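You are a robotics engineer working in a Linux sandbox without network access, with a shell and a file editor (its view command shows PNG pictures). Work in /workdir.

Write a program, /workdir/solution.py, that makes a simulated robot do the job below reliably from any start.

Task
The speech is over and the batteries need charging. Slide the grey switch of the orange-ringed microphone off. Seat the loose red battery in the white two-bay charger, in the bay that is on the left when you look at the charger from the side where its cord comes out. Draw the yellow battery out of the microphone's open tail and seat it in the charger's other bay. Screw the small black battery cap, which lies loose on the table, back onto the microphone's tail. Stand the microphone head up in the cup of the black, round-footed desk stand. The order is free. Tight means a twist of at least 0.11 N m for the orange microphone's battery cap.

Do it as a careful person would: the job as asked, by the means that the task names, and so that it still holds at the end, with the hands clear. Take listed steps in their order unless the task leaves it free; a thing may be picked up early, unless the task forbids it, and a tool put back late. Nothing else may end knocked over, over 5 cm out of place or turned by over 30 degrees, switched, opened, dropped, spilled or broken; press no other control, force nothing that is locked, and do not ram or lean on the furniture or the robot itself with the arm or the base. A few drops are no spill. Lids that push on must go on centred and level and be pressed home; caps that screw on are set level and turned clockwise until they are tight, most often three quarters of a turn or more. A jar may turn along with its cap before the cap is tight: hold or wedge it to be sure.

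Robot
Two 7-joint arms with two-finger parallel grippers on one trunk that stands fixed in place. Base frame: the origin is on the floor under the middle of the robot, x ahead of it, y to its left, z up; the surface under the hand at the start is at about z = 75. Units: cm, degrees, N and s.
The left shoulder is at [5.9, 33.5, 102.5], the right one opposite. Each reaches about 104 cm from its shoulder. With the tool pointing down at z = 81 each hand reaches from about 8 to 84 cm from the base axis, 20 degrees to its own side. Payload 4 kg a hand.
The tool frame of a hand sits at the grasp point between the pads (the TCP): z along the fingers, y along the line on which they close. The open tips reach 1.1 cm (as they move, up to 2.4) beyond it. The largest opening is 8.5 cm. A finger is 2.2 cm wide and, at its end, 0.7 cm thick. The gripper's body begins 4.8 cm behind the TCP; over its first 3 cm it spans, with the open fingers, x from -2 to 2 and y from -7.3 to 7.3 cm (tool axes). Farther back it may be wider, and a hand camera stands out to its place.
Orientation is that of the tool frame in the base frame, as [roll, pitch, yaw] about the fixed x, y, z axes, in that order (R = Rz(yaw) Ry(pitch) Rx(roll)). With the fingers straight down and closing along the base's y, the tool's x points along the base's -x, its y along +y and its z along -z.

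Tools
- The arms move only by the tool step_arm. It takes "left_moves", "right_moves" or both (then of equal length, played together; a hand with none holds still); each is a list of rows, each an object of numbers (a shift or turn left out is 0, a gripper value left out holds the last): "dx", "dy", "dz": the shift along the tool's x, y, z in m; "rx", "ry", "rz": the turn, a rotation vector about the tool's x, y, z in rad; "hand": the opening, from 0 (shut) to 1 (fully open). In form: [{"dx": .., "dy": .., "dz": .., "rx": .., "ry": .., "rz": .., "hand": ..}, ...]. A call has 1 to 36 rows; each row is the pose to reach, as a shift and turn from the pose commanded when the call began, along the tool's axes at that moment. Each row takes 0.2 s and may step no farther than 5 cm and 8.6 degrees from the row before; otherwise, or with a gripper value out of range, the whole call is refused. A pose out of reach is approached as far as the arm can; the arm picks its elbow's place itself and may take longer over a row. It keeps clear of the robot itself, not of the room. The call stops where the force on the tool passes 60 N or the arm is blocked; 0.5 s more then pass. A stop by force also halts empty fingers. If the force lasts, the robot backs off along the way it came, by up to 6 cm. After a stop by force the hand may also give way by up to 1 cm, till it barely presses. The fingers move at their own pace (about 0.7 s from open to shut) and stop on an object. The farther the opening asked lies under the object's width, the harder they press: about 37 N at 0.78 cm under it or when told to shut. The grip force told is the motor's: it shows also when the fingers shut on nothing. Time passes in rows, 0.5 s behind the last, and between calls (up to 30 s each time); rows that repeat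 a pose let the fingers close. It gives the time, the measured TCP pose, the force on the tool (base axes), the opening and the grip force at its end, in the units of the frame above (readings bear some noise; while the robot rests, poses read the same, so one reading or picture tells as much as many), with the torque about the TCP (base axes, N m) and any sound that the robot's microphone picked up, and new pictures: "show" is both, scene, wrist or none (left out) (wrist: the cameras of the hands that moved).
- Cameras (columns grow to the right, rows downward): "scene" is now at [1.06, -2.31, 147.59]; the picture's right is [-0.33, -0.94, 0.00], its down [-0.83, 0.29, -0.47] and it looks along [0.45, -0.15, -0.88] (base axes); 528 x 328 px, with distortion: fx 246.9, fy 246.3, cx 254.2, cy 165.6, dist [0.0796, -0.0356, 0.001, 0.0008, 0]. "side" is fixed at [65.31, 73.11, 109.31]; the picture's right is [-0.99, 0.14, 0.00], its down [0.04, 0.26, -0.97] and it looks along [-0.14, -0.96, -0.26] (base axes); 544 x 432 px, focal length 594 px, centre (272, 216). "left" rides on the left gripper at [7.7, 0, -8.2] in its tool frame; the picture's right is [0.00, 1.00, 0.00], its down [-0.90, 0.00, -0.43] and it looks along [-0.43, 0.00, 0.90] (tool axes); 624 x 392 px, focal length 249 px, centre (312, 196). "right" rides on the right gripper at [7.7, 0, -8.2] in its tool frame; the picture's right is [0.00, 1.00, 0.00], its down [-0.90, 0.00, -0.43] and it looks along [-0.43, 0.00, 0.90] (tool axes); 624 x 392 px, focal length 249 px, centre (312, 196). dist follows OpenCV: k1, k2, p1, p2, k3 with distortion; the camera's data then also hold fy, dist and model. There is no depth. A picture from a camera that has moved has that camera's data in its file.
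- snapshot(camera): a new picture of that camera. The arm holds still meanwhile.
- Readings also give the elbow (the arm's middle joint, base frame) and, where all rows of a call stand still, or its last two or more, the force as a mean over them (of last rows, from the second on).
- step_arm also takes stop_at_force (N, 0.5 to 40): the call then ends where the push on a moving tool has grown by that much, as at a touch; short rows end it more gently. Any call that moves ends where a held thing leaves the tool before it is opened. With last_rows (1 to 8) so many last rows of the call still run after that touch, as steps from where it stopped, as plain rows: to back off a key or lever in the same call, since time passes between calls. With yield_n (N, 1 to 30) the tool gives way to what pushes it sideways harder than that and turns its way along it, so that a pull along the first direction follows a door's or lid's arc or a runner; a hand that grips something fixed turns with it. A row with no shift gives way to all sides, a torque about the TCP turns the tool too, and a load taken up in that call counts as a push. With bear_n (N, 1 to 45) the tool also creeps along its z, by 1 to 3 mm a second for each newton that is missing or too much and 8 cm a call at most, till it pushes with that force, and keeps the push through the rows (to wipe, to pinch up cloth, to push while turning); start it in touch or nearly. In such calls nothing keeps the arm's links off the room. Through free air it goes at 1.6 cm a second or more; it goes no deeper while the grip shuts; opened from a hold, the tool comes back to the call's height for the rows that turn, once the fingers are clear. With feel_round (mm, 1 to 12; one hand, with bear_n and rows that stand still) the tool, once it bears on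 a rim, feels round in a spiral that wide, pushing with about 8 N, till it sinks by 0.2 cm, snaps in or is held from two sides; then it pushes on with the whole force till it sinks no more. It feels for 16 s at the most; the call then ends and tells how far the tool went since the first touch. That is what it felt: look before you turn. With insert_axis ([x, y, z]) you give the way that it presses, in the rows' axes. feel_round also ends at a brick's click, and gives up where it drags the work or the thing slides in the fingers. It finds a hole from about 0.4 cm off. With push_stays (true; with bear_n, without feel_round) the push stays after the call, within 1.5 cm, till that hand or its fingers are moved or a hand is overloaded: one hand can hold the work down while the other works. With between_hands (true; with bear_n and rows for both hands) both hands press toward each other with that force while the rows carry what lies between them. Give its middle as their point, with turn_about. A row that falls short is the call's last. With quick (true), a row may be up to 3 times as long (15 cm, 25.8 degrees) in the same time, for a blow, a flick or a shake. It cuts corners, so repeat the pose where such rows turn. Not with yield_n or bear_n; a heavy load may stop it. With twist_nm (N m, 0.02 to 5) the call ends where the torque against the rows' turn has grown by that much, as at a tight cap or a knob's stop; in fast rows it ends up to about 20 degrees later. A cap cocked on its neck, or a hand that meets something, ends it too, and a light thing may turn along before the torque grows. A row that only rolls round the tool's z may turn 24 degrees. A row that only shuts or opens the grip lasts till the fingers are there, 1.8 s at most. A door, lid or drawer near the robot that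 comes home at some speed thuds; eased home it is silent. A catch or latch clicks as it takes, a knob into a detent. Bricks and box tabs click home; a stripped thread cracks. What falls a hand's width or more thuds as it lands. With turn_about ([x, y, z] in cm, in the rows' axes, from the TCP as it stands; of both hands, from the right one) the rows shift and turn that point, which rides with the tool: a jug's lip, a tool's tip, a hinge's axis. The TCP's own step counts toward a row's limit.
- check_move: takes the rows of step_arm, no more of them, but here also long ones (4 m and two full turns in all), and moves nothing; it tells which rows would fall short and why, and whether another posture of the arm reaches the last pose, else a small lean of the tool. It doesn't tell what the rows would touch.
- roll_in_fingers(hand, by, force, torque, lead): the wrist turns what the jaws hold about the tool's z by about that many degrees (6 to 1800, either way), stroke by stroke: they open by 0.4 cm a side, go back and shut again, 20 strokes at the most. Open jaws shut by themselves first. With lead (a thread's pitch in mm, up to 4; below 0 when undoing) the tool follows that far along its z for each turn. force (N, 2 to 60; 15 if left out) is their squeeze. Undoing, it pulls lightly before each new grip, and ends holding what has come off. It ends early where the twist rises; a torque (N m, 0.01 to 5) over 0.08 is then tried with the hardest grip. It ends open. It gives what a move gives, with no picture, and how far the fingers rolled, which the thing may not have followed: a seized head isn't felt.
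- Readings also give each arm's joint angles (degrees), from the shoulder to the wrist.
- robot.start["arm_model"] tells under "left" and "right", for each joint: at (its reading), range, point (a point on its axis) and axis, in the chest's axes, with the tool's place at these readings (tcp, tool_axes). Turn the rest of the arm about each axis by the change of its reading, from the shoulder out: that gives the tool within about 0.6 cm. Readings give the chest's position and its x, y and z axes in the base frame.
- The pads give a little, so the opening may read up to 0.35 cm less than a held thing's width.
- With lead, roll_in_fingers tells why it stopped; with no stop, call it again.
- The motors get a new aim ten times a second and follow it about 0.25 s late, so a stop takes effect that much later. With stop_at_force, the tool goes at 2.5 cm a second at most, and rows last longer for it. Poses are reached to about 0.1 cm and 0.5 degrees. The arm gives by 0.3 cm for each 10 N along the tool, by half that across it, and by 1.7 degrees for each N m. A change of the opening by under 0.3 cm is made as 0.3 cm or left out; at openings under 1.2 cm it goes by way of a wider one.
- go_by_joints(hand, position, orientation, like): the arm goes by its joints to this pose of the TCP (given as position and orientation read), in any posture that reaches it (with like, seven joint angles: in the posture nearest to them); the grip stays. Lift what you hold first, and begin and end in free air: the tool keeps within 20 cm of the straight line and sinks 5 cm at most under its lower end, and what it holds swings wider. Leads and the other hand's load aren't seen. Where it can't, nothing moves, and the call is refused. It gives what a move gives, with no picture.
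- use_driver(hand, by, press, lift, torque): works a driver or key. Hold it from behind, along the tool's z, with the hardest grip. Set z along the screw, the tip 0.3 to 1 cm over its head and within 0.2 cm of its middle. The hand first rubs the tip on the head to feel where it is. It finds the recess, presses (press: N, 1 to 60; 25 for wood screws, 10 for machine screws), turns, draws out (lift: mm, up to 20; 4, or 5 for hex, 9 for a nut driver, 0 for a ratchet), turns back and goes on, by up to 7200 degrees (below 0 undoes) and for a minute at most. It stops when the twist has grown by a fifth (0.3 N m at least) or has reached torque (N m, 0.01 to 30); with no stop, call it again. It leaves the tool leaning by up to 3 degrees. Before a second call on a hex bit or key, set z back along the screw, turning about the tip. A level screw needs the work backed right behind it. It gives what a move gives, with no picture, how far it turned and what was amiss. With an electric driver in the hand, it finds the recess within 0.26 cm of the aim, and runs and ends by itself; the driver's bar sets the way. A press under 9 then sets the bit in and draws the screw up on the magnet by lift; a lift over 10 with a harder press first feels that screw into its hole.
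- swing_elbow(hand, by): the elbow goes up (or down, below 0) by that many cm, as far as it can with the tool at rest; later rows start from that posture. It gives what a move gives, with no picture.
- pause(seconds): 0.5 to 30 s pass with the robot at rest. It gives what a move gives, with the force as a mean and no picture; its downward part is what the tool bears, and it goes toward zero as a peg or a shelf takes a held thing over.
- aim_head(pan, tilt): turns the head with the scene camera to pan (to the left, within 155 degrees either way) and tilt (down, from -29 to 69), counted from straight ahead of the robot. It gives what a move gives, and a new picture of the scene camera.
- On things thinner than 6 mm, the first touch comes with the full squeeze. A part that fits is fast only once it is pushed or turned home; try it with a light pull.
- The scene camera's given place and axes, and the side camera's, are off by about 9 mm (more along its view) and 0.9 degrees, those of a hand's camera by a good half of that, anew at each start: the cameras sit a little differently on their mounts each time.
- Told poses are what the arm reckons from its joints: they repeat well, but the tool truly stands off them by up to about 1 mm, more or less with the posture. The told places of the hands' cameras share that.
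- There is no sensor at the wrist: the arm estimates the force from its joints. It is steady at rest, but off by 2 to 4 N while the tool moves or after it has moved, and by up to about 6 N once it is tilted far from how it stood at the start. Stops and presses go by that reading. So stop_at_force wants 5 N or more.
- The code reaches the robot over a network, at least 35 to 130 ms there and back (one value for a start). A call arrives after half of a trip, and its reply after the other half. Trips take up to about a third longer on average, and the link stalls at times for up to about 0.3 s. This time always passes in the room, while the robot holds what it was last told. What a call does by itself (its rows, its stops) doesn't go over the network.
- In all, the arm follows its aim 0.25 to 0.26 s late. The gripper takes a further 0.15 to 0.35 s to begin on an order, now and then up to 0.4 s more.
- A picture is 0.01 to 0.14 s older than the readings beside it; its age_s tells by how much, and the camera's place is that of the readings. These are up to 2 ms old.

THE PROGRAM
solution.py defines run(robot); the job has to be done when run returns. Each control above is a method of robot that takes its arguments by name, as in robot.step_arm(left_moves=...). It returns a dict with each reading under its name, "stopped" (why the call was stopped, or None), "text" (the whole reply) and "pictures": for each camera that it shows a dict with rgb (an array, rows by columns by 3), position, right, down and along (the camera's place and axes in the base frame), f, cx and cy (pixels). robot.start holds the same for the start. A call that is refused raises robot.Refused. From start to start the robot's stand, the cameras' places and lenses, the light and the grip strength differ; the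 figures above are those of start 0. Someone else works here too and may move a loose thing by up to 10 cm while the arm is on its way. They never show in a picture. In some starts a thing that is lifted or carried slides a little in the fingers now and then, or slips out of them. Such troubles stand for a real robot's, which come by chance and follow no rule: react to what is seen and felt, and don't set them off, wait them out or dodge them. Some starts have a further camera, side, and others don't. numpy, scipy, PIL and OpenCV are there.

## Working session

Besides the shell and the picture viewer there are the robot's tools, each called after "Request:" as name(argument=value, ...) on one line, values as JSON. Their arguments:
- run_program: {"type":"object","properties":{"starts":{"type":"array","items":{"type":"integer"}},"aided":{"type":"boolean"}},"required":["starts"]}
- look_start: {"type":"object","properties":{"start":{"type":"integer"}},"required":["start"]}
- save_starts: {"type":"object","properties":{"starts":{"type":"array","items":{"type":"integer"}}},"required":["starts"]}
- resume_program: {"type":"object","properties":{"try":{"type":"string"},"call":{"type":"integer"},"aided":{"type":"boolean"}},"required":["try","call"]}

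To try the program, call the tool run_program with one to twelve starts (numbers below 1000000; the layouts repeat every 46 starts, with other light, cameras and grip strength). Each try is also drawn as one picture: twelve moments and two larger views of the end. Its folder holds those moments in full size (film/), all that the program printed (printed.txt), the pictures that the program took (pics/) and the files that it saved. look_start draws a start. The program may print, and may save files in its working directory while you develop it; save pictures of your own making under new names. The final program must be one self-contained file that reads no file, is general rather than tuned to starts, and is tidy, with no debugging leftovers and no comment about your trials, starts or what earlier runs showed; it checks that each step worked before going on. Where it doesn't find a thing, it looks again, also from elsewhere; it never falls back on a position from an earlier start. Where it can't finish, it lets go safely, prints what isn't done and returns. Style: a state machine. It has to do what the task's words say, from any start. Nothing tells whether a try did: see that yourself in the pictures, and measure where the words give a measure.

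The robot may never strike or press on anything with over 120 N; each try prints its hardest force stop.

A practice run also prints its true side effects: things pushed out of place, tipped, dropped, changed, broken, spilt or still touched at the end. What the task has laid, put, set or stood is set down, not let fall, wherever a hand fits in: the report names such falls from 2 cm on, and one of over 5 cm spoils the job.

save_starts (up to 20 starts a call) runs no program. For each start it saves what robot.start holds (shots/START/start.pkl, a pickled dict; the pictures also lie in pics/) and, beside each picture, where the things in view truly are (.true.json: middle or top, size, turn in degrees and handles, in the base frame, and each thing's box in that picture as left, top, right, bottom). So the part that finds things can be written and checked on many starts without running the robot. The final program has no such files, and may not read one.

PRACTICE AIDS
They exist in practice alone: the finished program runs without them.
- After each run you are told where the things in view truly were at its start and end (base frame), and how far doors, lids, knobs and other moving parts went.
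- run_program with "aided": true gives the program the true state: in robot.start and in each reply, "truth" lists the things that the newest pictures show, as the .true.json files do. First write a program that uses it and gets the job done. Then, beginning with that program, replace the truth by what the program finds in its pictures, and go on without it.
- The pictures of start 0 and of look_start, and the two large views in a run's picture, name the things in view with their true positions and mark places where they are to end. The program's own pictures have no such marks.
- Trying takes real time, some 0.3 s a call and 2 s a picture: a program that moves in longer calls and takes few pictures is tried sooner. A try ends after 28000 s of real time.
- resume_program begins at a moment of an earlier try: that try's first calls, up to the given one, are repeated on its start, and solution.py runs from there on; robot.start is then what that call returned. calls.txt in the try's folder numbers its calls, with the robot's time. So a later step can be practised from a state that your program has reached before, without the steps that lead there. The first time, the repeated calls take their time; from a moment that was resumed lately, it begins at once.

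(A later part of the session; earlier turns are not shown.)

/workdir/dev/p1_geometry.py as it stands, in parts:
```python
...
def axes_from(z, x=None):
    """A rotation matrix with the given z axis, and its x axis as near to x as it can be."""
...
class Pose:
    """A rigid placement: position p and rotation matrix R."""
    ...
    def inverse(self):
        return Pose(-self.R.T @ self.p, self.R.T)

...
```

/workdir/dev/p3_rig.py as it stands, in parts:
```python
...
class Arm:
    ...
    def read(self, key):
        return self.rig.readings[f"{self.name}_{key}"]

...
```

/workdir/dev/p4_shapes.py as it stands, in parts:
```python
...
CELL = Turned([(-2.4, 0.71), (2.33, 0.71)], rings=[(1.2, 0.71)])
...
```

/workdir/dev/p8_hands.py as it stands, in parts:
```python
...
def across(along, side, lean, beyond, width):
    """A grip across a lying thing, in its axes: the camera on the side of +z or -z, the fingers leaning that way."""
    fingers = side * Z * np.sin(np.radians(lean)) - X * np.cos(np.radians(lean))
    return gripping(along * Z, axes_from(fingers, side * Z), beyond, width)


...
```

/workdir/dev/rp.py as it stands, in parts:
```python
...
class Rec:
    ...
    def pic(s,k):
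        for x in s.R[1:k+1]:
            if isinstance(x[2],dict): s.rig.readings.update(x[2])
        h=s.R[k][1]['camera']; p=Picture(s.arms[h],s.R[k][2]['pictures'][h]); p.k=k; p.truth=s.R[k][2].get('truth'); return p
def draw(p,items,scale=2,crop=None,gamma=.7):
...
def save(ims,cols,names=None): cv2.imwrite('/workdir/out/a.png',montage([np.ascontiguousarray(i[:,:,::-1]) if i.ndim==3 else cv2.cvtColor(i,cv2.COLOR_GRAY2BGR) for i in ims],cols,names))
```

Request:
run_program(starts=[11,20,21,23,24,25,26,27], aided=true)

```text
start 11: the program ran to its end; ended at 459 s after 234 calls; force stops 0; side effects: none; picture: runs/032_start11/film.png
truly, at the start (base frame, cm): orange microphone switch middle [65.0, -21.9, 79.3], slid to 1.0 (shut 0.0, open 1.0); rechargeable cell middle [60.4, 2.5, 75.7], turned -170.0 degrees; right charger bay top [48.0, 6.7, 76.8], turned 90.0 degrees; rechargeable cell middle [65.0, -12.0, 76.6], turned -90.0 degrees; left charger bay top [48.0, 1.3, 76.8], turned 90.0 degrees; orange-ringed microphone middle [65.0, -21.3, 77.1], turned -90.0 degrees; cup of the desk stand top [82.0, 10.0, 77.0], turned 180.0 degrees; timer plug middle [30.0, -20.0, 79.2], turned 180.0 degrees; cell charger middle [48.0, 4.0, 76.5], turned 90.0 degrees; reset key middle [46.0, -41.2, 80.8], slid to -0.0 (shut 0.0, open 0.2); charger cord middle [33.2, 6.3, 76.5]; timer cord middle [34.0, -29.9, 76.5]; charger plug middle [30.0, -10.0, 79.2], turned 180.0 degrees; applause cassette middle [53.2, 21.0, 75.6], turned -90.0 degrees; start and stop key middle [46.0, -45.8, 80.8], slid to -0.0 (shut 0.0, open 0.2); pen pot middle [32.0, 27.0, 79.9], turned 180.0 degrees
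truly, at the end (base frame, cm): orange microphone switch middle [80.2, 8.8, 89.6], slid to -0.0 (shut 0.0, open 1.0); rechargeable cell middle [48.8, 6.5, 77.5], turned 91.0 degrees; right charger bay top [48.7, 6.7, 76.8], turned 90.0 degrees; rechargeable cell middle [48.8, 1.4, 77.5], turned 89.0 degrees; left charger bay top [48.7, 1.3, 76.8], turned 90.0 degrees; orange-ringed microphone middle [82.0, 10.1, 89.8], turned 35.0 degrees; cup of the desk stand top [82.0, 10.0, 77.0], turned 180.0 degrees; rubber stamp middle [66.0, 15.0, 78.8], turned -90.0 degrees; orange microphone's battery cap middle [82.0, 10.1, 78.8], turned -25.0 degrees; microphone desk stand middle [82.0, 10.0, 79.8], turned 180.0 degrees; ink pad middle [64.6, 32.0, 75.7], turned 180.0 degrees; ink pad lid middle [57.4, 32.0, 75.5], turned to 175.0 degrees (shut 0.0, open 175.0); applause cassette middle [53.2, 21.0, 75.6], turned -90.0 degrees; cell charger middle [48.7, 4.0, 76.5], turned 90.0 degrees; attendance card middle [66.0, 48.0, 75.0], turned 90.0 degrees; voting card middle [49.0, 35.0, 75.2], its own corners [[52.0, 30.9, 75.0], [51.5, 39.4, 75.0], [46.0, 39.0, 75.0], [46.6, 30.6, 75.0]], 100% lying open
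truly, parts that move: orange microphone switch slides from 0 (shut) to 10 (open) mm: 10 at the start, -0 to 10 on the way, -0 at the end; reset key slides from 0 (shut) to 2 (open) mm: -0 at the start, -0 to -0 on the way, -0 at the end; start and stop key slides from 0 (shut) to 2 (open) mm: -0 at the start, -0 to -0 on the way, -0 at the end; timer power switch slides from 0 (shut) to 12 (open) mm: 0 at the start, 0 to 0 on the way, 0 at the end; speech length dial turns from 0 (shut) to 180 (open) degrees: 0 at the start, 0 to 0 on the way, 0 at the end; ink pad lid turns from 0 (shut) to 175 (open) degrees: 175 at the start, 175 to 175 on the way, 175 at the end; ballot box lid turns from 0 (shut) to 105 (open) degrees: -0 at the start, -0 to -0 on the way, -0 at the end

start 20: the program ran to its end; ended at 569 s after 300 calls; force stops 0; side effects: none; picture: runs/032_start20/film.png
truly, at the start (base frame, cm): orange microphone switch middle [60.0, -16.9, 79.3], slid to 1.0 (shut 0.0, open 1.0); rechargeable cell middle [55.4, 7.5, 75.7], turned -170.0 degrees; right charger bay top [43.0, 11.7, 76.8], turned 90.0 degrees; rechargeable cell middle [60.0, -7.0, 76.6], turned -90.0 degrees; left charger bay top [43.0, 6.3, 76.8], turned 90.0 degrees; orange-ringed microphone middle [60.0, -16.3, 77.1], turned -90.0 degrees; cup of the desk stand top [77.0, 15.0, 77.0], turned 180.0 degrees; reset key middle [41.0, -36.2, 80.8], slid to -0.0 (shut 0.0, open 0.2); cell charger middle [43.0, 9.0, 76.5], turned 90.0 degrees; applause cassette middle [48.2, 26.0, 75.6], turned -90.0 degrees; timer plug middle [25.0, -15.0, 79.2], turned 180.0 degrees; start and stop key middle [41.0, -40.8, 80.8], slid to -0.0 (shut 0.0, open 0.2); charger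 cord middle [28.2, 11.3, 76.5]; rubber stamp middle [61.0, 20.0, 78.8], turned -90.0 degrees; timer cord middle [29.0, -24.9, 76.5]; timer power switch middle [45.9, -36.6, 77.5], slid to 0.0 (shut 0.0, open 1.2)
truly, at the end (base frame, cm): orange microphone switch middle [75.3, 13.5, 89.6], slid to -0.0 (shut 0.0, open 1.0); rechargeable cell middle [44.1, 11.3, 77.5], turned 92.0 degrees; right charger bay top [44.0, 11.5, 76.8], turned 91.0 degrees; rechargeable cell middle [44.2, 5.9, 77.5], turned 91.0 degrees; left charger bay top [44.2, 6.1, 76.8], turned 91.0 degrees; orange-ringed microphone middle [76.9, 14.9, 89.8], turned 40.0 degrees; cup of the desk stand top [77.0, 15.0, 77.0], turned 180.0 degrees; rubber stamp middle [61.0, 20.0, 78.8], turned -90.0 degrees; orange microphone's battery cap middle [76.9, 14.9, 78.8], turned -20.0 degrees; microphone desk stand middle [77.0, 15.0, 79.8], turned 180.0 degrees; ink pad middle [59.6, 37.0, 75.7], turned 180.0 degrees; ink pad lid middle [52.4, 37.0, 75.5], turned to 175.0 degrees (shut 0.0, open 175.0); applause cassette middle [48.2, 26.0, 75.6], turned -90.0 degrees; cell charger middle [44.1, 8.8, 76.5], turned 91.0 degrees; voting card middle [44.0, 40.0, 75.2], its own corners [[47.1, 35.9, 75.0], [46.5, 44.4, 75.0], [41.0, 44.0, 75.0], [41.6, 35.6, 75.0]], 100% lying open; attendance card middle [61.0, 53.0, 75.0], turned 90.0 degrees
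truly, parts that move: orange microphone switch slides from 0 (shut) to 10 (open) mm: 10 at the start, -0 to 10 on the way, -0 at the end; reset key slides from 0 (shut) to 2 (open) mm: -0 at the start, -0 to -0 on the way, -0 at the end; start and stop key slides from 0 (shut) to 2 (open) mm: -0 at the start, -0 to -0 on the way, -0 at the end; timer power switch slides from 0 (shut) to 12 (open) mm: 0 at the start, 0 to 0 on the way, 0 at the end; speech length dial turns from 0 (shut) to 180 (open) degrees: 0 at the start, 0 to 0 on the way, 0 at the end; ink pad lid turns from 0 (shut) to 175 (open) degrees: 175 at the start, 175 to 175 on the way, 175 at the end; ballot box lid turns from 0 (shut) to 105 (open) degrees: -0 at the start, -0 to -0 on the way, -0 at the end
Setback in SEAT_CELL: the yellow battery does not go into its bay.

start 21: the program ran to its end; ended at 450 s after 234 calls; force stops 0; side effects: none; picture: runs/032_start21/film.png
truly, at the start (base frame, cm): orange microphone switch middle [65.0, -21.9, 79.3], slid to 1.0 (shut 0.0, open 1.0); rechargeable cell middle [60.4, 2.5, 75.7], turned -170.0 degrees; right charger bay top [48.0, 6.7, 76.8], turned 90.0 degrees; rechargeable cell middle [65.0, -12.0, 76.6], turned -90.0 degrees; left charger bay top [48.0, 1.3, 76.8], turned 90.0 degrees; orange-ringed microphone middle [65.0, -21.3, 77.1], turned -90.0 degrees; cup of the desk stand top [82.0, 10.0, 77.0], turned 180.0 degrees; reset key middle [46.0, -41.2, 80.8], slid to -0.0 (shut 0.0, open 0.2); start and stop key middle [46.0, -45.8, 80.8], slid to -0.0 (shut 0.0, open 0.2); timer power switch middle [50.9, -41.6, 77.5], slid to 0.0 (shut 0.0, open 1.2); speech timer middle [43.0, -51.0, 79.3], turned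 90.0 degrees; cell charger middle [48.0, 4.0, 76.5], turned 90.0 degrees; pen pot middle [32.0, 27.0, 79.9], turned 180.0 degrees; charger cord middle [33.2, 6.3, 76.5]; applause cassette middle [53.2, 21.0, 75.6], turned -90.0 degrees; timer cord middle [34.0, -29.9, 76.5]
truly, at the end (base frame, cm): orange microphone switch middle [80.4, 8.8, 89.6], slid to -0.0 (shut 0.0, open 1.0); rechargeable cell middle [48.7, 6.5, 77.5], turned 91.0 degrees; right charger bay top [48.6, 6.7, 76.8], turned 90.0 degrees; rechargeable cell middle [48.7, 1.3, 77.5], turned 89.0 degrees; left charger bay top [48.7, 1.3, 76.8], turned 90.0 degrees; orange-ringed microphone middle [82.1, 10.1, 89.9], turned 37.0 degrees; cup of the desk stand top [82.0, 10.0, 77.0], turned 180.0 degrees; rubber stamp middle [66.0, 15.0, 78.8], turned -90.0 degrees; orange microphone's battery cap middle [82.1, 10.1, 78.8], turned -26.0 degrees; microphone desk stand middle [82.0, 10.0, 79.8], turned 180.0 degrees; ink pad middle [64.6, 32.0, 75.7], turned 180.0 degrees; ink pad lid middle [57.4, 32.0, 75.5], turned to 175.0 degrees (shut 0.0, open 175.0); applause cassette middle [53.2, 21.0, 75.6], turned -90.0 degrees; cell charger middle [48.6, 4.0, 76.5], turned 90.0 degrees; attendance card middle [66.0, 48.0, 75.0], turned 90.0 degrees; voting card middle [49.0, 35.0, 75.2], its own corners [[52.0, 30.9, 75.0], [51.5, 39.4, 75.0], [46.0, 39.0, 75.0], [46.6, 30.6, 75.0]], 100% lying open
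truly, parts that move: orange microphone switch slides from 0 (shut) to 10 (open) mm: 10 at the start, -0 to 10 on the way, -0 at the end; reset key slides from 0 (shut) to 2 (open) mm: -0 at the start, -0 to -0 on the way, -0 at the end; start and stop key slides from 0 (shut) to 2 (open) mm: -0 at the start, -0 to -0 on the way, -0 at the end; timer power switch slides from 0 (shut) to 12 (open) mm: 0 at the start, 0 to 0 on the way, 0 at the end; ink pad lid turns from 0 (shut) to 175 (open) degrees: 175 at the start, 175 to 175 on the way, 175 at the end; ballot box lid turns from 0 (shut) to 105 (open) degrees: -0 at the start, -0 to -0 on the way, -0 at the end

start 23: the program ran to its end; ended at 536 s after 272 calls; force stops 0; side effects: none; picture: runs/032_start23/film.png
truly, at the start (base frame, cm): orange microphone switch middle [65.0, -11.9, 79.3], slid to 1.0 (shut 0.0, open 1.0); rechargeable cell middle [60.4, 12.5, 75.7], turned -170.0 degrees; right charger bay top [48.0, 16.7, 76.8], turned 90.0 degrees; rechargeable cell middle [65.0, -2.0, 76.6], turned -90.0 degrees; left charger bay top [48.0, 11.3, 76.8], turned 90.0 degrees; orange-ringed microphone middle [65.0, -11.3, 77.1], turned -90.0 degrees; cup of the desk stand top [82.0, 20.0, 77.0], turned 180.0 degrees; timer plug middle [30.0, -10.0, 79.2], turned 180.0 degrees; reset key middle [46.0, -31.2, 80.8], slid to -0.0 (shut 0.0, open 0.2); timer cord middle [34.0, -19.9, 76.5]; charger plug middle [30.0, 0.0, 79.2], turned 180.0 degrees; start and stop key middle [46.0, -35.8, 80.8], slid to -0.0 (shut 0.0, open 0.2); timer power switch middle [50.9, -31.6, 77.5], slid to 0.0 (shut 0.0, open 1.2); charger cord middle [33.2, 16.3, 76.5]; cell charger middle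 [48.0, 14.0, 76.5], turned 90.0 degrees; pen pot middle [32.0, 37.0, 79.9], turned 180.0 degrees
truly, at the end (base frame, cm): orange microphone switch middle [82.1, 17.9, 89.6], slid to -0.0 (shut 0.0, open 1.0); rechargeable cell middle [48.5, 16.5, 77.5], turned 91.0 degrees; right charger bay top [48.4, 16.6, 76.8], turned 90.0 degrees; rechargeable cell middle [48.5, 11.2, 77.5], turned -91.0 degrees; left charger bay top [48.4, 11.2, 76.8], turned 90.0 degrees; orange-ringed microphone middle [82.1, 20.1, 89.9], turned 92.0 degrees; cup of the desk stand top [82.0, 20.0, 77.0], turned 180.0 degrees; rubber stamp middle [66.0, 25.0, 78.8], turned -90.0 degrees; orange microphone's battery cap middle [82.1, 20.1, 78.8], turned -20.0 degrees; microphone desk stand middle [82.0, 20.0, 79.8], turned 180.0 degrees; ink pad middle [64.6, 42.0, 75.7], turned 180.0 degrees; ink pad lid middle [57.4, 42.0, 75.5], turned to 175.0 degrees (shut 0.0, open 175.0); applause cassette middle [53.2, 31.0, 75.6], turned -90.0 degrees; cell charger middle [48.4, 13.9, 76.5], turned 90.0 degrees; voting card middle [49.0, 45.0, 75.2], its own corners [[52.1, 40.9, 75.0], [51.5, 49.4, 75.0], [46.0, 49.0, 75.0], [46.6, 40.6, 75.0]], 100% lying open; attendance card middle [66.0, 58.0, 75.0], turned 90.0 degrees
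truly, parts that move: orange microphone switch slides from 0 (shut) to 10 (open) mm: 10 at the start, -0 to 10 on the way, -0 at the end; reset key slides from 0 (shut) to 2 (open) mm: -0 at the start, -0 to -0 on the way, -0 at the end; start and stop key slides from 0 (shut) to 2 (open) mm: -0 at the start, -0 to -0 on the way, -0 at the end; timer power switch slides from 0 (shut) to 12 (open) mm: 0 at the start, 0 to 0 on the way, 0 at the end; speech length dial turns from 0 (shut) to 180 (open) degrees: 0 at the start, 0 to 0 on the way, 0 at the end; ballot box lid turns from 0 (shut) to 105 (open) degrees: -0 at the start, -0 to -0 on the way, -0 at the end; ink pad lid turns from 0 (shut) to 175 (open) degrees: 175 at the start, 175 to 175 on the way, 175 at the end
Setback in SEAT_CELL: the left arm did not get to its pose (stopped in row 8 (left hand): the held thing left the tool; the commanded pose is now the measured one).

start 24: the program ran to its end; ended at 455 s after 234 calls; force stops 0; side effects: none; picture: runs/032_start24/film.png
truly, at the start (base frame, cm): orange microphone switch middle [65.0, -16.9, 79.3], slid to 1.0 (shut 0.0, open 1.0); rechargeable cell middle [60.4, 7.5, 75.7], turned -170.0 degrees; right charger bay top [48.0, 11.7, 76.8], turned 90.0 degrees; rechargeable cell middle [65.0, -7.0, 76.6], turned -90.0 degrees; left charger bay top [48.0, 6.3, 76.8], turned 90.0 degrees; orange-ringed microphone middle [65.0, -16.3, 77.1], turned -90.0 degrees; cup of the desk stand top [82.0, 15.0, 77.0], turned 180.0 degrees; reset key middle [46.0, -36.2, 80.8], slid to -0.0 (shut 0.0, open 0.2); start and stop key middle [46.0, -40.8, 80.8], slid to -0.0 (shut 0.0, open 0.2); timer cord middle [34.0, -24.9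, 76.5]; speech timer middle [43.0, -46.0, 79.3], turned 90.0 degrees; timer plug middle [30.0, -15.0, 79.2], turned 180.0 degrees; pen pot middle [32.0, 32.0, 79.9], turned 180.0 degrees; charger cord middle [33.2, 11.3, 76.5]; speech length dial middle [46.0, -54.8, 81.4], turned to 0.0 degrees (shut 0.0, open 180.0); cell charger middle [48.0, 9.0, 76.5], turned 90.0 degrees
truly, at the end (base frame, cm): orange microphone switch middle [82.0, 12.8, 89.6], slid to -0.0 (shut 0.0, open 1.0); rechargeable cell middle [48.7, 11.6, 77.5], turned 90.0 degrees; right charger bay top [48.7, 11.8, 76.8], turned 90.0 degrees; rechargeable cell middle [48.8, 6.2, 77.5], turned -90.0 degrees; left charger bay top [48.7, 6.4, 76.8], turned 90.0 degrees; orange-ringed microphone middle [82.1, 15.0, 89.8], turned 87.0 degrees; cup of the desk stand top [82.0, 15.0, 77.0], turned 180.0 degrees; rubber stamp middle [66.0, 20.0, 78.8], turned -90.0 degrees; orange microphone's battery cap middle [82.1, 15.0, 78.8], turned -21.0 degrees; microphone desk stand middle [82.0, 15.0, 79.8], turned 180.0 degrees; ink pad middle [64.6, 37.0, 75.7], turned 180.0 degrees; ink pad lid middle [57.4, 37.0, 75.5], turned to 175.0 degrees (shut 0.0, open 175.0); applause cassette middle [53.2, 26.0, 75.6], turned -90.0 degrees; cell charger middle [48.7, 9.1, 76.5], turned 90.0 degrees; attendance card middle [66.0, 53.0, 75.0], turned 90.0 degrees; voting card middle [49.0, 40.0, 75.2], its own corners [[52.1, 35.9, 75.0], [51.5, 44.4, 75.0], [46.0, 44.0, 75.0], [46.6, 35.6, 75.0]], 100% lying open
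truly, parts that move: orange microphone switch slides from 0 (shut) to 10 (open) mm: 10 at the start, -0 to 10 on the way, -0 at the end; reset key slides from 0 (shut) to 2 (open) mm: -0 at the start, -0 to -0 on the way, -0 at the end; start and stop key slides from 0 (shut) to 2 (open) mm: -0 at the start, -0 to -0 on the way, -0 at the end; speech length dial turns from 0 (shut) to 180 (open) degrees: 0 at the start, 0 to 0 on the way, 0 at the end; ink pad lid turns from 0 (shut) to 175 (open) degrees: 175 at the start, 175 to 175 on the way, 175 at the end; ballot box lid turns from 0 (shut) to 105 (open) degrees: -0 at the start, -0 to -0 on the way, -0 at the end; timer power switch slides from 0 (shut) to 12 (open) mm: 0 at the start, 0 to 0 on the way, 0 at the end

start 25: the program ran to its end; ended at 469 s after 233 calls; force stops 0; side effects: none; picture: runs/032_start25/film.png
truly, at the start (base frame, cm): orange microphone switch middle [60.0, -16.9, 79.3], slid to 1.0 (shut 0.0, open 1.0); rechargeable cell middle [55.4, 7.5, 75.7], turned -170.0 degrees; right charger bay top [43.0, 11.7, 76.8], turned 90.0 degrees; rechargeable cell middle [60.0, -7.0, 76.6], turned -90.0 degrees; left charger bay top [43.0, 6.3, 76.8], turned 90.0 degrees; orange-ringed microphone middle [60.0, -16.3, 77.1], turned -90.0 degrees; cup of the desk stand top [77.0, 15.0, 77.0], turned 180.0 degrees; cell charger middle [43.0, 9.0, 76.5], turned 90.0 degrees; reset key middle [41.0, -36.2, 80.8], slid to -0.0 (shut 0.0, open 0.2); timer plug middle [25.0, -15.0, 79.2], turned 180.0 degrees; rubber stamp middle [61.0, 20.0, 78.8], turned -90.0 degrees; charger cord middle [28.2, 11.3, 76.5]; applause cassette middle [48.2, 26.0, 75.6], turned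 -90.0 degrees; charger plug middle [25.0, -5.0, 79.2], turned 180.0 degrees; timer cord middle [29.0, -24.9, 76.5]; start and stop key middle [41.0, -40.8, 80.8], slid to -0.0 (shut 0.0, open 0.2)
truly, at the end (base frame, cm): orange microphone switch middle [75.4, 13.6, 89.6], slid to -0.0 (shut 0.0, open 1.0); rechargeable cell middle [43.6, 11.6, 77.5], turned 91.0 degrees; right charger bay top [43.5, 11.8, 76.8], turned 90.0 degrees; rechargeable cell middle [43.6, 6.2, 77.5], turned 90.0 degrees; left charger bay top [43.6, 6.4, 76.8], turned 90.0 degrees; orange-ringed microphone middle [77.0, 15.1, 89.8], turned 42.0 degrees; cup of the desk stand top [77.0, 15.0, 77.0], turned 180.0 degrees; rubber stamp middle [61.0, 20.0, 78.8], turned -90.0 degrees; orange microphone's battery cap middle [77.0, 15.1, 78.8], turned -20.0 degrees; microphone desk stand middle [77.0, 15.0, 79.8], turned 180.0 degrees; ink pad middle [59.6, 37.0, 75.7], turned 180.0 degrees; ink pad lid middle [52.4, 37.0, 75.5], turned to 175.0 degrees (shut 0.0, open 175.0); applause cassette middle [48.2, 26.0, 75.6], turned -90.0 degrees; cell charger middle [43.6, 9.1, 76.5], turned 90.0 degrees; voting card middle [44.0, 40.0, 75.2], its own corners [[47.1, 35.9, 75.0], [46.5, 44.4, 75.0], [41.0, 44.0, 75.0], [41.6, 35.6, 75.0]], 100% lying open; attendance card middle [61.0, 53.0, 75.0], turned 90.0 degrees
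truly, parts that move: orange microphone switch slides from 0 (shut) to 10 (open) mm: 10 at the start, -0 to 10 on the way, -0 at the end; reset key slides from 0 (shut) to 2 (open) mm: -0 at the start, -0 to -0 on the way, -0 at the end; start and stop key slides from 0 (shut) to 2 (open) mm: -0 at the start, -0 to -0 on the way, -0 at the end; timer power switch slides from 0 (shut) to 12 (open) mm: 0 at the start, 0 to 0 on the way, 0 at the end; speech length dial turns from 0 (shut) to 180 (open) degrees: 0 at the start, 0 to 0 on the way, 0 at the end; ink pad lid turns from 0 (shut) to 175 (open) degrees: 175 at the start, 175 to 175 on the way, 175 at the end; ballot box lid turns from 0 (shut) to 105 (open) degrees: -0 at the start, -0 to -0 on the way, -0 at the end

start 26: the program ran to its end; ended at 469 s after 241 calls; force stops 0; side effects: none; picture: runs/032_start26/film.png
truly, at the start (base frame, cm): orange microphone switch middle [65.0, -21.9, 79.3], slid to 1.0 (shut 0.0, open 1.0); rechargeable cell middle [60.4, 2.5, 75.7], turned -170.0 degrees; right charger bay top [48.0, 6.7, 76.8], turned 90.0 degrees; rechargeable cell middle [65.0, -12.0, 76.6], turned -90.0 degrees; left charger bay top [48.0, 1.3, 76.8], turned 90.0 degrees; orange-ringed microphone middle [65.0, -21.2, 77.1], turned -90.0 degrees; cup of the desk stand top [82.0, 10.0, 77.0], turned 180.0 degrees; timer plug middle [30.0, -20.0, 79.2], turned 180.0 degrees; charger plug middle [30.0, -10.0, 79.2], turned -180.0 degrees; reset key middle [46.0, -41.2, 80.8], slid to -0.0 (shut 0.0, open 0.2); cell charger middle [48.0, 4.0, 76.5], turned 90.0 degrees; timer cord middle [34.0, -29.9, 76.5]; charger cord middle [33.2, 6.4, 76.5]; pen pot middle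 [32.0, 27.0, 79.9], turned 180.0 degrees; applause cassette middle [53.2, 21.0, 75.6], turned -90.0 degrees; start and stop key middle [46.0, -45.8, 80.8], slid to -0.0 (shut 0.0, open 0.2)
truly, at the end (base frame, cm): orange microphone switch middle [80.3, 8.6, 89.6], slid to -0.0 (shut 0.0, open 1.0); rechargeable cell middle [48.6, 6.5, 77.5], turned 90.0 degrees; right charger bay top [48.5, 6.7, 76.8], turned 90.0 degrees; rechargeable cell middle [48.6, 1.3, 77.5], turned 89.0 degrees; left charger bay top [48.5, 1.3, 76.8], turned 90.0 degrees; orange-ringed microphone middle [82.0, 9.9, 89.8], turned 38.0 degrees; cup of the desk stand top [82.0, 10.0, 77.0], turned -180.0 degrees; rubber stamp middle [66.0, 15.0, 78.8], turned -90.0 degrees; orange microphone's battery cap middle [82.0, 9.9, 78.8], turned -24.0 degrees; microphone desk stand middle [82.0, 10.0, 79.8], turned -180.0 degrees; ink pad middle [64.6, 32.0, 75.7], turned -180.0 degrees; ink pad lid middle [57.4, 32.0, 75.5], turned to 175.0 degrees (shut 0.0, open 175.0); applause cassette middle [53.2, 21.0, 75.6], turned -90.0 degrees; cell charger middle [48.5, 4.0, 76.5], turned 90.0 degrees; attendance card middle [66.0, 48.0, 75.0], turned 90.0 degrees; voting card middle [49.0, 35.0, 75.2], its own corners [[52.0, 31.0, 75.0], [51.4, 39.4, 75.0], [46.0, 39.0, 75.0], [46.6, 30.6, 75.0]], 100% lying open
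truly, parts that move: orange microphone switch slides from 0 (shut) to 10 (open) mm: 10 at the start, -0 to 10 on the way, -0 at the end; reset key slides from 0 (shut) to 2 (open) mm: -0 at the start, -0 to -0 on the way, -0 at the end; start and stop key slides from 0 (shut) to 2 (open) mm: -0 at the start, -0 to -0 on the way, -0 at the end; timer power switch slides from 0 (shut) to 12 (open) mm: 0 at the start, 0 to 0 on the way, 0 at the end; speech length dial turns from 0 (shut) to 180 (open) degrees: 0 at the start, 0 to 0 on the way, 0 at the end; ink pad lid turns from 0 (shut) to 175 (open) degrees: 175 at the start, 175 to 175 on the way, 175 at the end; ballot box lid turns from 0 (shut) to 105 (open) degrees: -0 at the start, -0 to -0 on the way, -0 at the end

start 27: the program ran to its end; ended at 470 s after 234 calls; force stops 0; side effects: none; picture: runs/032_start27/film.png
truly, at the start (base frame, cm): orange microphone switch middle [70.0, -16.9, 79.3], slid to 1.0 (shut 0.0, open 1.0); rechargeable cell middle [65.4, 7.5, 75.7], turned -170.0 degrees; right charger bay top [53.0, 11.7, 76.8], turned 90.0 degrees; rechargeable cell middle [70.0, -7.0, 76.6], turned -90.0 degrees; left charger bay top [53.0, 6.3, 76.8], turned 90.0 degrees; orange-ringed microphone middle [70.0, -16.3, 77.1], turned -90.0 degrees; cup of the desk stand top [87.0, 15.0, 77.0], turned 180.0 degrees; reset key middle [51.0, -36.2, 80.8], slid to -0.0 (shut 0.0, open 0.2); start and stop key middle [51.0, -40.8, 80.8], slid to -0.0 (shut 0.0, open 0.2); timer plug middle [35.0, -15.0, 79.2], turned 180.0 degrees; timer cord middle [39.0, -24.9, 76.5]; timer power switch middle [55.9, -36.6, 77.5], slid to 0.0 (shut 0.0, open 1.2); charger plug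 middle [35.0, -5.0, 79.2], turned 180.0 degrees; speech timer middle [48.0, -46.0, 79.3], turned 90.0 degrees; charger cord middle [38.2, 11.3, 76.5]; speech length dial middle [51.0, -54.8, 81.4], turned to 0.0 degrees (shut 0.0, open 180.0)
truly, at the end (base frame, cm): orange microphone switch middle [85.3, 13.8, 89.6], slid to -0.0 (shut 0.0, open 1.0); rechargeable cell middle [53.6, 11.6, 77.6], turned 90.0 degrees; right charger bay top [53.6, 11.7, 76.8], turned 89.0 degrees; rechargeable cell middle [53.5, 6.2, 77.5], turned 89.0 degrees; left charger bay top [53.5, 6.3, 76.8], turned 89.0 degrees; orange-ringed microphone middle [87.0, 15.2, 89.8], turned 38.0 degrees; cup of the desk stand top [87.0, 15.0, 77.0], turned 180.0 degrees; rubber stamp middle [71.0, 20.0, 78.8], turned -90.0 degrees; orange microphone's battery cap middle [87.0, 15.2, 78.8], turned -25.0 degrees; microphone desk stand middle [87.0, 15.0, 79.8], turned 180.0 degrees; ink pad middle [69.6, 37.0, 75.7], turned 180.0 degrees; ink pad lid middle [62.4, 37.0, 75.5], turned to 175.0 degrees (shut 0.0, open 175.0); applause cassette middle [58.2, 26.0, 75.6], turned -90.0 degrees; cell charger middle [53.5, 9.0, 76.5], turned 89.0 degrees; attendance card middle [71.0, 53.0, 75.0], turned 90.0 degrees; voting card middle [54.0, 40.0, 75.2], its own corners [[57.1, 35.9, 75.0], [56.5, 44.4, 75.0], [51.0, 44.0, 75.0], [51.6, 35.6, 75.0]], 100% lying open
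truly, parts that move: orange microphone switch slides from 0 (shut) to 10 (open) mm: 10 at the start, -0 to 10 on the way, -0 at the end; reset key slides from 0 (shut) to 2 (open) mm: -0 at the start, -0 to -0 on the way, -0 at the end; start and stop key slides from 0 (shut) to 2 (open) mm: -0 at the start, -0 to -0 on the way, -0 at the end; timer power switch slides from 0 (shut) to 12 (open) mm: 0 at the start, 0 to 0 on the way, 0 at the end; speech length dial turns from 0 (shut) to 180 (open) degrees: 0 at the start, 0 to 0 on the way, 0 at the end; ink pad lid turns from 0 (shut) to 175 (open) degrees: 175 at the start, 175 to 175 on the way, 175 at the end; ballot box lid turns from 0 (shut) to 105 (open) degrees: -0 at the start, -0 to -0 on the way, -0 at the end
```

```bash
cd /workdir/dev; ./st 032
```

```text
## 032_start11: 165 lines; look switch_off take seat press draw take seat press stage_cap erect set_cap tighten_cap stand check_stand 
SLID microphone [0.54 3.9 ]
 ROSE fingers rolled: 201.0 strokes: 3 ; ROSE fingers rolled: 2.0 strokes: 2 ;
## 032_start20: 207 lines; look switch_off take seat press draw take seat recover look take seat press stage_cap erect set_cap tighten_cap stand check_stand 
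SLID yellow battery [ 1.25 24.05]
SLID yellow battery [0.41 1.36]
SLID yellow battery [1.14 7.31]
SLID yellow battery [0.41 6.45]
SLID yellow battery [0.39 6.35]
SLID yellow battery [0.29 4.33]
!!! SETBACK the yellow battery does not go into its bay
SLID microphone [0.45 3.28]
 ROSE fingers rolled: 201.0 strokes: 3 ; ROSE fingers rolled: 2.0 strokes: 2 ;
## 032_start21: 165 lines; look switch_off take seat press draw take seat press stage_cap erect set_cap tighten_cap stand check_stand 
 ROSE fingers rolled: 190.0 strokes: 3 ; ROSE fingers rolled: 1.0 strokes: 2 ;
## 032_start23: 188 lines; look switch_off take seat recover look take seat press draw take seat press stage_cap erect set_cap tighten_cap stand check_stand 
!!! SETBACK the left arm did not get to its pose (stopped in row 8 (left hand): the held thing left the tool; the commanded pose is now the measured one)
SLID microphone [0.37 2.71]
 ROSE fingers rolled: 202.0 strokes: 3 ; ROSE fingers rolled: 2.0 strokes: 2 ;
## 032_start24: 165 lines; look switch_off take seat press draw take seat press stage_cap erect set_cap tighten_cap stand check_stand 
 ROSE fingers rolled: 202.0 strokes: 3 ; ROSE fingers rolled: 2.0 strokes: 2 ;
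## 032_start25: 164 lines; look switch_off take seat press draw take seat press stage_cap erect set_cap tighten_cap stand check_stand 
 ROSE fingers rolled: 202.0 strokes: 3 ; ROSE fingers rolled: 2.0 strokes: 2 ;
## 032_start26: 170 lines; look switch_off take seat press draw take seat press stage_cap erect set_cap tighten_cap stand check_stand 
 ROSE fingers rolled: 190.0 strokes: 3 ; ROSE fingers rolled: 2.0 strokes: 2 ; ROSE fingers rolled: 2.0 strokes: 2 ;
## 032_start27: 165 lines; look switch_off take seat press draw take seat press stage_cap erect set_cap tighten_cap stand check_stand 
 ROSE fingers rolled: 202.0 strokes: 3 ; ROSE fingers rolled: 2.0 strokes: 2 ;
```

```bash
cd /workdir/dev; echo "-- 20"; awk '/=== draw_cell/{f=1} f&&/=== take_cell/{g=1} g' ../runs/032_start20/log.txt | grep -v 'go_b\|charger pics\|d microphone' | sed 's/ q=\[.*\]//; s/stopped in row.*as was asked.*/TOUCH/' | cut -c1-150 | head -56; echo "-- 23"; grep -B8 -A3 SETBACK ../runs/032_start23/log.txt | sed 's/ q=\[.*\]//' | cut -c1-150; grep -A25 SETBACK ../runs/032_start23/log.txt | grep 'search red'
```

```text
-- 20
=== take_cell (call 111, cpu 16)
#112 t=215 step R [60.79, -21.26, 97.06] [-180, -20, 92] F=[0.5, -0.3, -1.9] w=5.02 
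#115 t=222 step L [60.43, 1.09, 82.59] [-180, 0, -88] F=[-1.3, 0.4, 0.7] w=2.32 
   way left no 0/6 cost 0.04 cpu 0.4
   TRUTH rgeable cell [60.4, 1.1, 75.7] -179.0 90
   confirm(True,[0.07 0.42]) yellow battery pics [116] score 0.44 p=[60.37  1.03 75.7 ] z=[ 0.02 -1.    0.  ] x=[0. 0. 1.]
#117 t=223 step L [60.42, 1.11, 82.57] [-180, 0, -89] F=[-1.6, 0.6, 0.8] w=2.32 
#118 t=228 step stop=8 L [60.4, 1.05, 77.59] [-180, 0, -89] F=[-1.6, 0.2, 0.3] w=2.32 
#119 t=229 step L [60.41, 1.05, 77.59] [-180, 0, -89] F=[-1.6, 0.2, 0.4] w=1.41 
=== seat_cell (call 119, cpu 17)
#121 t=231 step L [60.43, 1.03, 80.42] [-180, 0, -89] F=[-0.6, -0.5, 0.4] w=1.41 
#122 t=234 step L [43.16, 6.39, 82.24] [180, 0, 179] F=[0.1, 0.8, 0.8] w=1.41 
#123 t=235 step L [43.17, 6.34, 81.61] [180, 0, 179] F=[0.8, -0.2, 0.0] w=1.41 
   TRUTH rgeable cell [43.2, 6.4, 79.7] 89.0 90
   confirm(True,[ 1.25 24.05]) yellow battery pics [124] score 0.29 p=[42.    6.28 80.29] z=[-0.91  0.01 -0.41] x=[-0.41  0.    0.91]
   hold left p=[ 1.11 -0.05  1.3 ] z=[ 0.91 -0.    0.41] SLID yellow battery [ 1.25 24.05]
#125 t=237 step L [44.7, 6.23, 81.15] [-180, -24, 179] F=[-2.2, 1.4, 14.6] w=1.41 
#126 t=238 step L [44.66, 6.16, 80.46] [-180, -24, 179] F=[-4.7, 0.4, 14.3] w=1.41 
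   TRUTH rgeable cell [43.8, 11.4, 77.5] 90.0 90
   TRUTH rgeable cell [43.9, 6.2, 79.0] 101.0 84
   TRUTH cell charger [43.7, 8.8, 76.5] 90.0 0
   confirm(True,[0.41 1.36]) yellow battery pics [127] score 0.29 p=[43.31  6.08 80.03] z=[-1.    0.02 -0.03] x=[-0.03  0.    1.  ]
   hold left p=[ 1.02 -0.07  0.91] z=[ 0.9  -0.    0.43] SLID yellow battery [0.41 1.36]
#128 t=239 step L [44.9, 6.13, 79.91] [-180, -35, 179] F=[-1.3, -0.3, 19.6] w=1.41 
#129 t=240 step L [44.9, 6.14, 79.9] [-180, -35, 179] F=[4.3, -0.7, 23.6] w=1.41 
#130 t=241 step stop=6 L [44.9, 6.17, 79.91] [-180, -35, 179] F=[0.1, -1.3, 2.8] w=1.41 TOUCH
#131 t=242 step L [44.93, 6.15, 81.06] [-180, -35, 179] F=[0.8, -0.6, -0.6] w=1.41 
#132 t=243 step L [45.01, 6.14, 80.05] [-180, -26, 180] F=[-0.6, -1.0, 1.7] w=1.41 
   TRUTH rgeable cell [43.9, 11.4, 77.5] 90.0 90
   TRUTH rgeable cell [44.2, 6.1, 78.9] 79.0 96
   TRUTH cell charger [43.8, 8.8, 76.5] 90.0 0
   confirm(True,[1.14 7.31]) yellow battery pics [133] score 0.37 p=[44.21  6.01 78.67] z=[-0.99  0.01 -0.12] x=[-0.12  0.    0.99]
   hold left p=[ 0.08 -0.11  1.55] z=[ 0.84 -0.    0.54] SLID yellow battery [1.14 7.31]
#134 t=244 step L [44.62, 6.13, 81.09] [-180, -32, 179] F=[0.3, -1.0, 0.9] w=1.41 
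   TRUTH rgeable cell [43.7, 6.2, 80.0] 92.0 89
   confirm(True,[0.41 6.45]) yellow battery pics [135] score 0.38 p=[43.57  6.04 80.2 ] z=[-0.99  0.01  0.11] x=[ 0.11 -0.    0.99]
   hold left p=[ 0.37 -0.07  1.26] z=[ 0.9  -0.    0.44] SLID yellow battery [0.41 6.45]
#136 t=245 step L [44.67, 6.11, 80.6] [-180, -26, 180] F=[-0.7, 0.3, 1.3] w=1.41 
   TRUTH rgeable cell [43.9, 6.1, 79.5] 80.0 95
   confirm(True,[0.39 6.35]) yellow battery pics [137] score 0.33 p=[43.85  6.02 79.24] z=[-0.99 -0.   -0.11] x=[-0.11  0.    0.99]
   hold left p=[ 0.09 -0.05  1.54] z=[ 0.84 -0.    0.54] SLID yellow battery [0.39 6.35]
#138 t=246 step L [44.57, 6.0, 80.98] [-180, -33, 179] F=[1.3, -1.3, 0.5] w=1.41 
   TRUTH rgeable cell [43.6, 6.0, 79.9] 93.0 88
   confirm(True,[0.29 4.33]) yellow battery pics [139] score 0.36 p=[43.53  5.93 80.01] z=[-1.    0.01  0.08] x=[ 0.08 -0.    1.  ]
   hold left p=[ 0.3  -0.05  1.34] z=[ 0.88 -0.    0.47] SLID yellow battery [0.29 4.33]
#140 t=247 step L [44.39, 6.08, 80.43] [-180, -38, 180] F=[0.1, -1.5, 1.1] w=1.41 
#141 t=250 step stop=6 L [44.42, 6.14, 79.87] [-180, -38, 180] F=[-0.2, -1.4, 2.5] w=1.41 TOUCH
#142 t=251 step L [44.43, 6.14, 81.04] [180, -38, 180] F=[-0.5, -0.5, 0.5] w=1.41 
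!!! SETBACK the yellow battery does not go into its bay
=== recover (call 142, cpu 18)
#144 t=252 step L [44.38, 6.11, 83.09] [-180, -38, 180] F=[-0.7, -0.5, 1.5] w=1.41 
#145 t=256 step L [60.39, 2.01, 78.8] [-180, -28, -89] F=[-0.3, 0.1, 0.6] w=1.41 
#146 t=259 step stop=6 L [60.34, 1.97, 77.68] [-180, -28, -89] F=[-0.4, -0.1, 1.2] w=1.41 TOUCH
#147 t=260 step L [60.34, 1.97, 77.68] [-180, -28, -89] F=[-0.3, -0.2, 0.6] w=2.58 
#148 t=261 step L [60.32, 3.81, 81.22] [-180, -28, -89] F=[-0.6, -0.2, -1.0] w=2.58 
=== look (call 148, cpu 18)
-- 23
   TRUTH d microphone [64.2, -11.3, 77.1] -9.0 93
   confirm(True,[0.01 0.32]) red battery pics [56] score 0.51 p=[60.45 12.46 75.7 ] z=[ 0.17 -0.99  0.  ] x=[0. 0. 1.]
#57 t=118 step L [60.43, 12.46, 82.62] [180, 0, -80] F=[-0.1, 0.5, 1.0] w=2.44 
#58 t=122 step stop=8 L [60.4, 12.48, 77.58] [180, 0, -80] F=[0.0, 0.2, 0.9] w=2.44 
#59 t=124 step L [60.51, 12.5, 77.61] [180, 0, -80] F=[0.0, 0.1, 1.2] w=1.4 
=== seat_cell (call 59, cpu 12)
#61 t=125 step L [60.44, 12.48, 80.65] [180, 0, -80] F=[0.5, 0.7, 0.0] w=1.4 
#62 t=127 step L [55.0, 14.28, 81.38] [-180, 0, -124] F=[0.3, -0.9, 0.6] w=0.0 stopped in row 8 (left hand): the held thing left the tool; the command
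!!! SETBACK the left arm did not get to its pose (stopped in row 8 (left hand): the held thing left the tool; the commanded pose is now the measured o
=== recover (call 62, cpu 13)
#63 t=128 step L [55.0, 14.31, 85.41] [-180, 0, -124] F=[0.5, 0.3, 1.1] w=0.0 
=== look (call 63, cpu 13)
   search red battery pics 8 score 0.48 p=[57.07 13.69 75.7 ] z=[-0.38 -0.92  0.  ] x=[0. 0. 1.]
```

```bash
cd /workdir/dev; echo "-- 26"; sed -n '/=== tighten/,/=== stand/p' ../runs/032_start26/log.txt | grep 'confirm\|TRUTH\|roll' | sed 's/ q=\[.*\]//' | cut -c1-150; echo "-- 11"; ./lg 032_start11 take_cell 150 12; echo "-- 27"; ./lg 032_start27 press_cell 150 16
```

```text
-- 26
   TRUTH d microphone [46.8, -7.0, 84.9] 119.0 16
   TRUTH  battery cap [46.5, -3.9, 95.7] 29.0 16
   confirm(True,[0.12 0.26]) microphone pics [196, 197] score 0.18 p=[46.54 -4.12 94.68] z=[ 0.03 -0.28 -0.96] x=[ 0.1  -0.95  0.28]
   confirm(True,[0.32 4.24]) battery cap pics [196, 197] score 0.31 p=[46.5  -4.02 95.56] z=[ 0.04 -0.35 -0.94] x=[ 0.1  -0.93  0.35]
#200 t=383 roll by=540 forc=30 torq=0.2 lead=3 L [46.45, -3.4, 97.47] [-166, -8, -146] F=[1.1, 2.5, 0.3] w=4.88 the twist at the wrist rose to the tor
   TRUTH d microphone [46.8, -7.0, 84.9] 118.0 16
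   TRUTH  battery cap [46.5, -3.9, 95.5] -178.0 16
   confirm(True,[0.18 0.13]) microphone pics [203, 204] score 0.17 p=[46.56 -4.19 94.51] z=[ 0.03 -0.28 -0.96] x=[ 0.1  -0.95  0.28]
   confirm(True,[0.38 4.89]) battery cap pics [203, 204] score 0.33 p=[46.53 -4.12 95.32] z=[ 0.04 -0.36 -0.93] x=[ 0.1  -0.93  0.36]
#207 t=407 roll by=540 forc=30 torq=0.2 lead=3 L [46.56, -3.34, 97.53] [164, -1, 0] F=[1.2, 1.6, 0.8] w=4.84 the twist at the wrist rose to the torque
   TRUTH  battery cap [46.5, -3.9, 95.5] -179.0 16
   confirm(True,[0.02 0.49]) microphone pics [210, 211] score 0.18 p=[46.54 -4.17 94.52] z=[ 0.03 -0.29 -0.96] x=[ 0.1  -0.95  0.29]
   confirm(True,[0.41 4.33]) battery cap pics [210, 211] score 0.33 p=[46.51 -4.08 95.28] z=[ 0.04 -0.36 -0.93] x=[ 0.1  -0.93  0.36]
#214 t=427 roll by=540 forc=30 torq=0.2 lead=3 L [46.39, -3.26, 97.48] [163, -1, 2] F=[0.6, 0.0, 0.8] w=4.84 the twist at the wrist rose to the torque
   TRUTH d microphone [46.8, -7.0, 84.9] 119.0 17
   TRUTH  battery cap [46.5, -3.8, 95.5] -180.0 17
   confirm(True,[0.06 0.33]) microphone pics [217, 218] score 0.18 p=[46.53 -4.13 94.5 ] z=[ 0.03 -0.29 -0.96] x=[ 0.1  -0.95  0.3 ]
   confirm(True,[0.32 1.22]) battery cap pics [217, 218] score 0.35 p=[46.5  -3.93 95.3 ] z=[ 0.04 -0.31 -0.95] x=[ 0.1  -0.94  0.32]
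-- 11
=== take_cell (call 51, cpu 12)
#52 t=112 step L [64.95, -11.03, 96.9] [180, -40, -90] F=[0.3, -0.6, 0.1] w=4.64 
#55 t=116 step L [60.48, 2.4, 82.56] [-180, 0, -80] F=[-0.4, -0.3, 0.3] w=2.43 
   way left no 0/6 cost 0.59 cpu 0.3
   TRUTH rgeable cell [65.5, -11.9, 76.4] -172.0 87
   TRUTH d microphone [65.7, -21.3, 77.1] -171.0 93
   confirm(True,[0.06 0.02]) red battery pics [56] score 0.47 p=[60.53  2.42 75.7 ] z=[ 0.17 -0.99  0.  ] x=[0. 0. 1.]
#57 t=117 step L [60.46, 2.41, 82.58] [-180, 0, -80] F=[-0.4, 0.0, -0.3] w=2.43 
#58 t=121 step stop=8 L [60.42, 2.41, 77.51] [-180, 0, -80] F=[-0.1, 0.3, 1.2] w=2.43 
#59 t=123 step L [60.41, 2.4, 77.52] [-180, 0, -80] F=[-0.4, 0.2, 1.1] w=1.4 
=== seat_cell (call 59, cpu 12)
#61 t=124 step L [60.43, 2.4, 80.55] [-180, 0, -80] F=[-1.1, 0.3, -0.5] w=1.4 
-- 27
=== press_cell (call 72, cpu 13)
#74 t=151 step L [56.09, 11.75, 84.58] [180, 0, -180] F=[-0.3, -0.6, -1.7] w=0.0 
   way left no 0/2 cost -0.27 cpu 0.1
#75 t=152 step L [56.09, 11.74, 84.56] [180, 0, -180] F=[-0.6, -0.7, -1.5] w=0.0 
   TRUTH rgeable cell [53.4, 11.7, 77.9] 90.0 90
   TRUTH cell charger [53.3, 9.0, 76.5] 89.0 0
   confirm(True,[0.23 1.14]) charger pics [76] score 0.54 p=[53.26  9.01 75.  ] z=[0. 0. 1.] x=[-1.    0.02  0.  ]
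#77 t=153 step L [53.4, 11.75, 81.88] [180, 0, 179] F=[1.6, 1.2, -1.1] w=0.0 
#78 t=157 step stop=24 L [53.43, 11.55, 80.59] [-180, 0, 179] F=[-2.6, 0.9, 17.2] w=0.0 
#79 t=158 step L [53.37, 11.76, 81.86] [180, 0, 179] F=[0.6, 1.3, -2.6] w=0.0 
#80 t=162 step stop=6 L [53.39, 11.68, 80.64] [180, 0, 179] F=[-1.1, 0.2, 1.1] w=0.0 TOUCH
#81 t=163 step L [56.35, 11.68, 84.48] [180, 0, 179] F=[-0.5, 0.8, -1.9] w=0.0 
   TRUTH rgeable cell [53.4, 11.5, 77.6] 90.0 90
=== choose (call 82, cpu 13)
=== draw_cell (call 82, cpu 13)
#83 t=165 step L [56.37, 11.72, 96.94] [180, 0, 179] F=[-0.2, 0.5, -1.9] w=0.0 
```

```bash
cd /workdir/dev; cat > /tmp/l.py <<'E'
exec(open('/workdir/dev/rp.py').read())
r=Rec('032_start20'); ims=[]
for k,wrong in ((64,None),(124,Pose([42,6.28,80.29],axes_from([-.91,.01,-.41],Z))),(127,Pose([43.31,6.08,80.03],axes_from([-1,.02,-.03],Z)))):
    k=min(r.ks,key=lambda j:abs(j-k)); p=r.pic(k)
    nominal=p.tool@across(0,1,0,.55,1.4).inverse()
    ims.append(draw(p,[(CELL,nominal)],3,(420,480)))
    if wrong and k==124: ims.append(draw(p,[(CELL,wrong)],3,(420,480)))
save(ims[:3],3)
E
python3 /tmp/l.py
```

```text
(no output)
```

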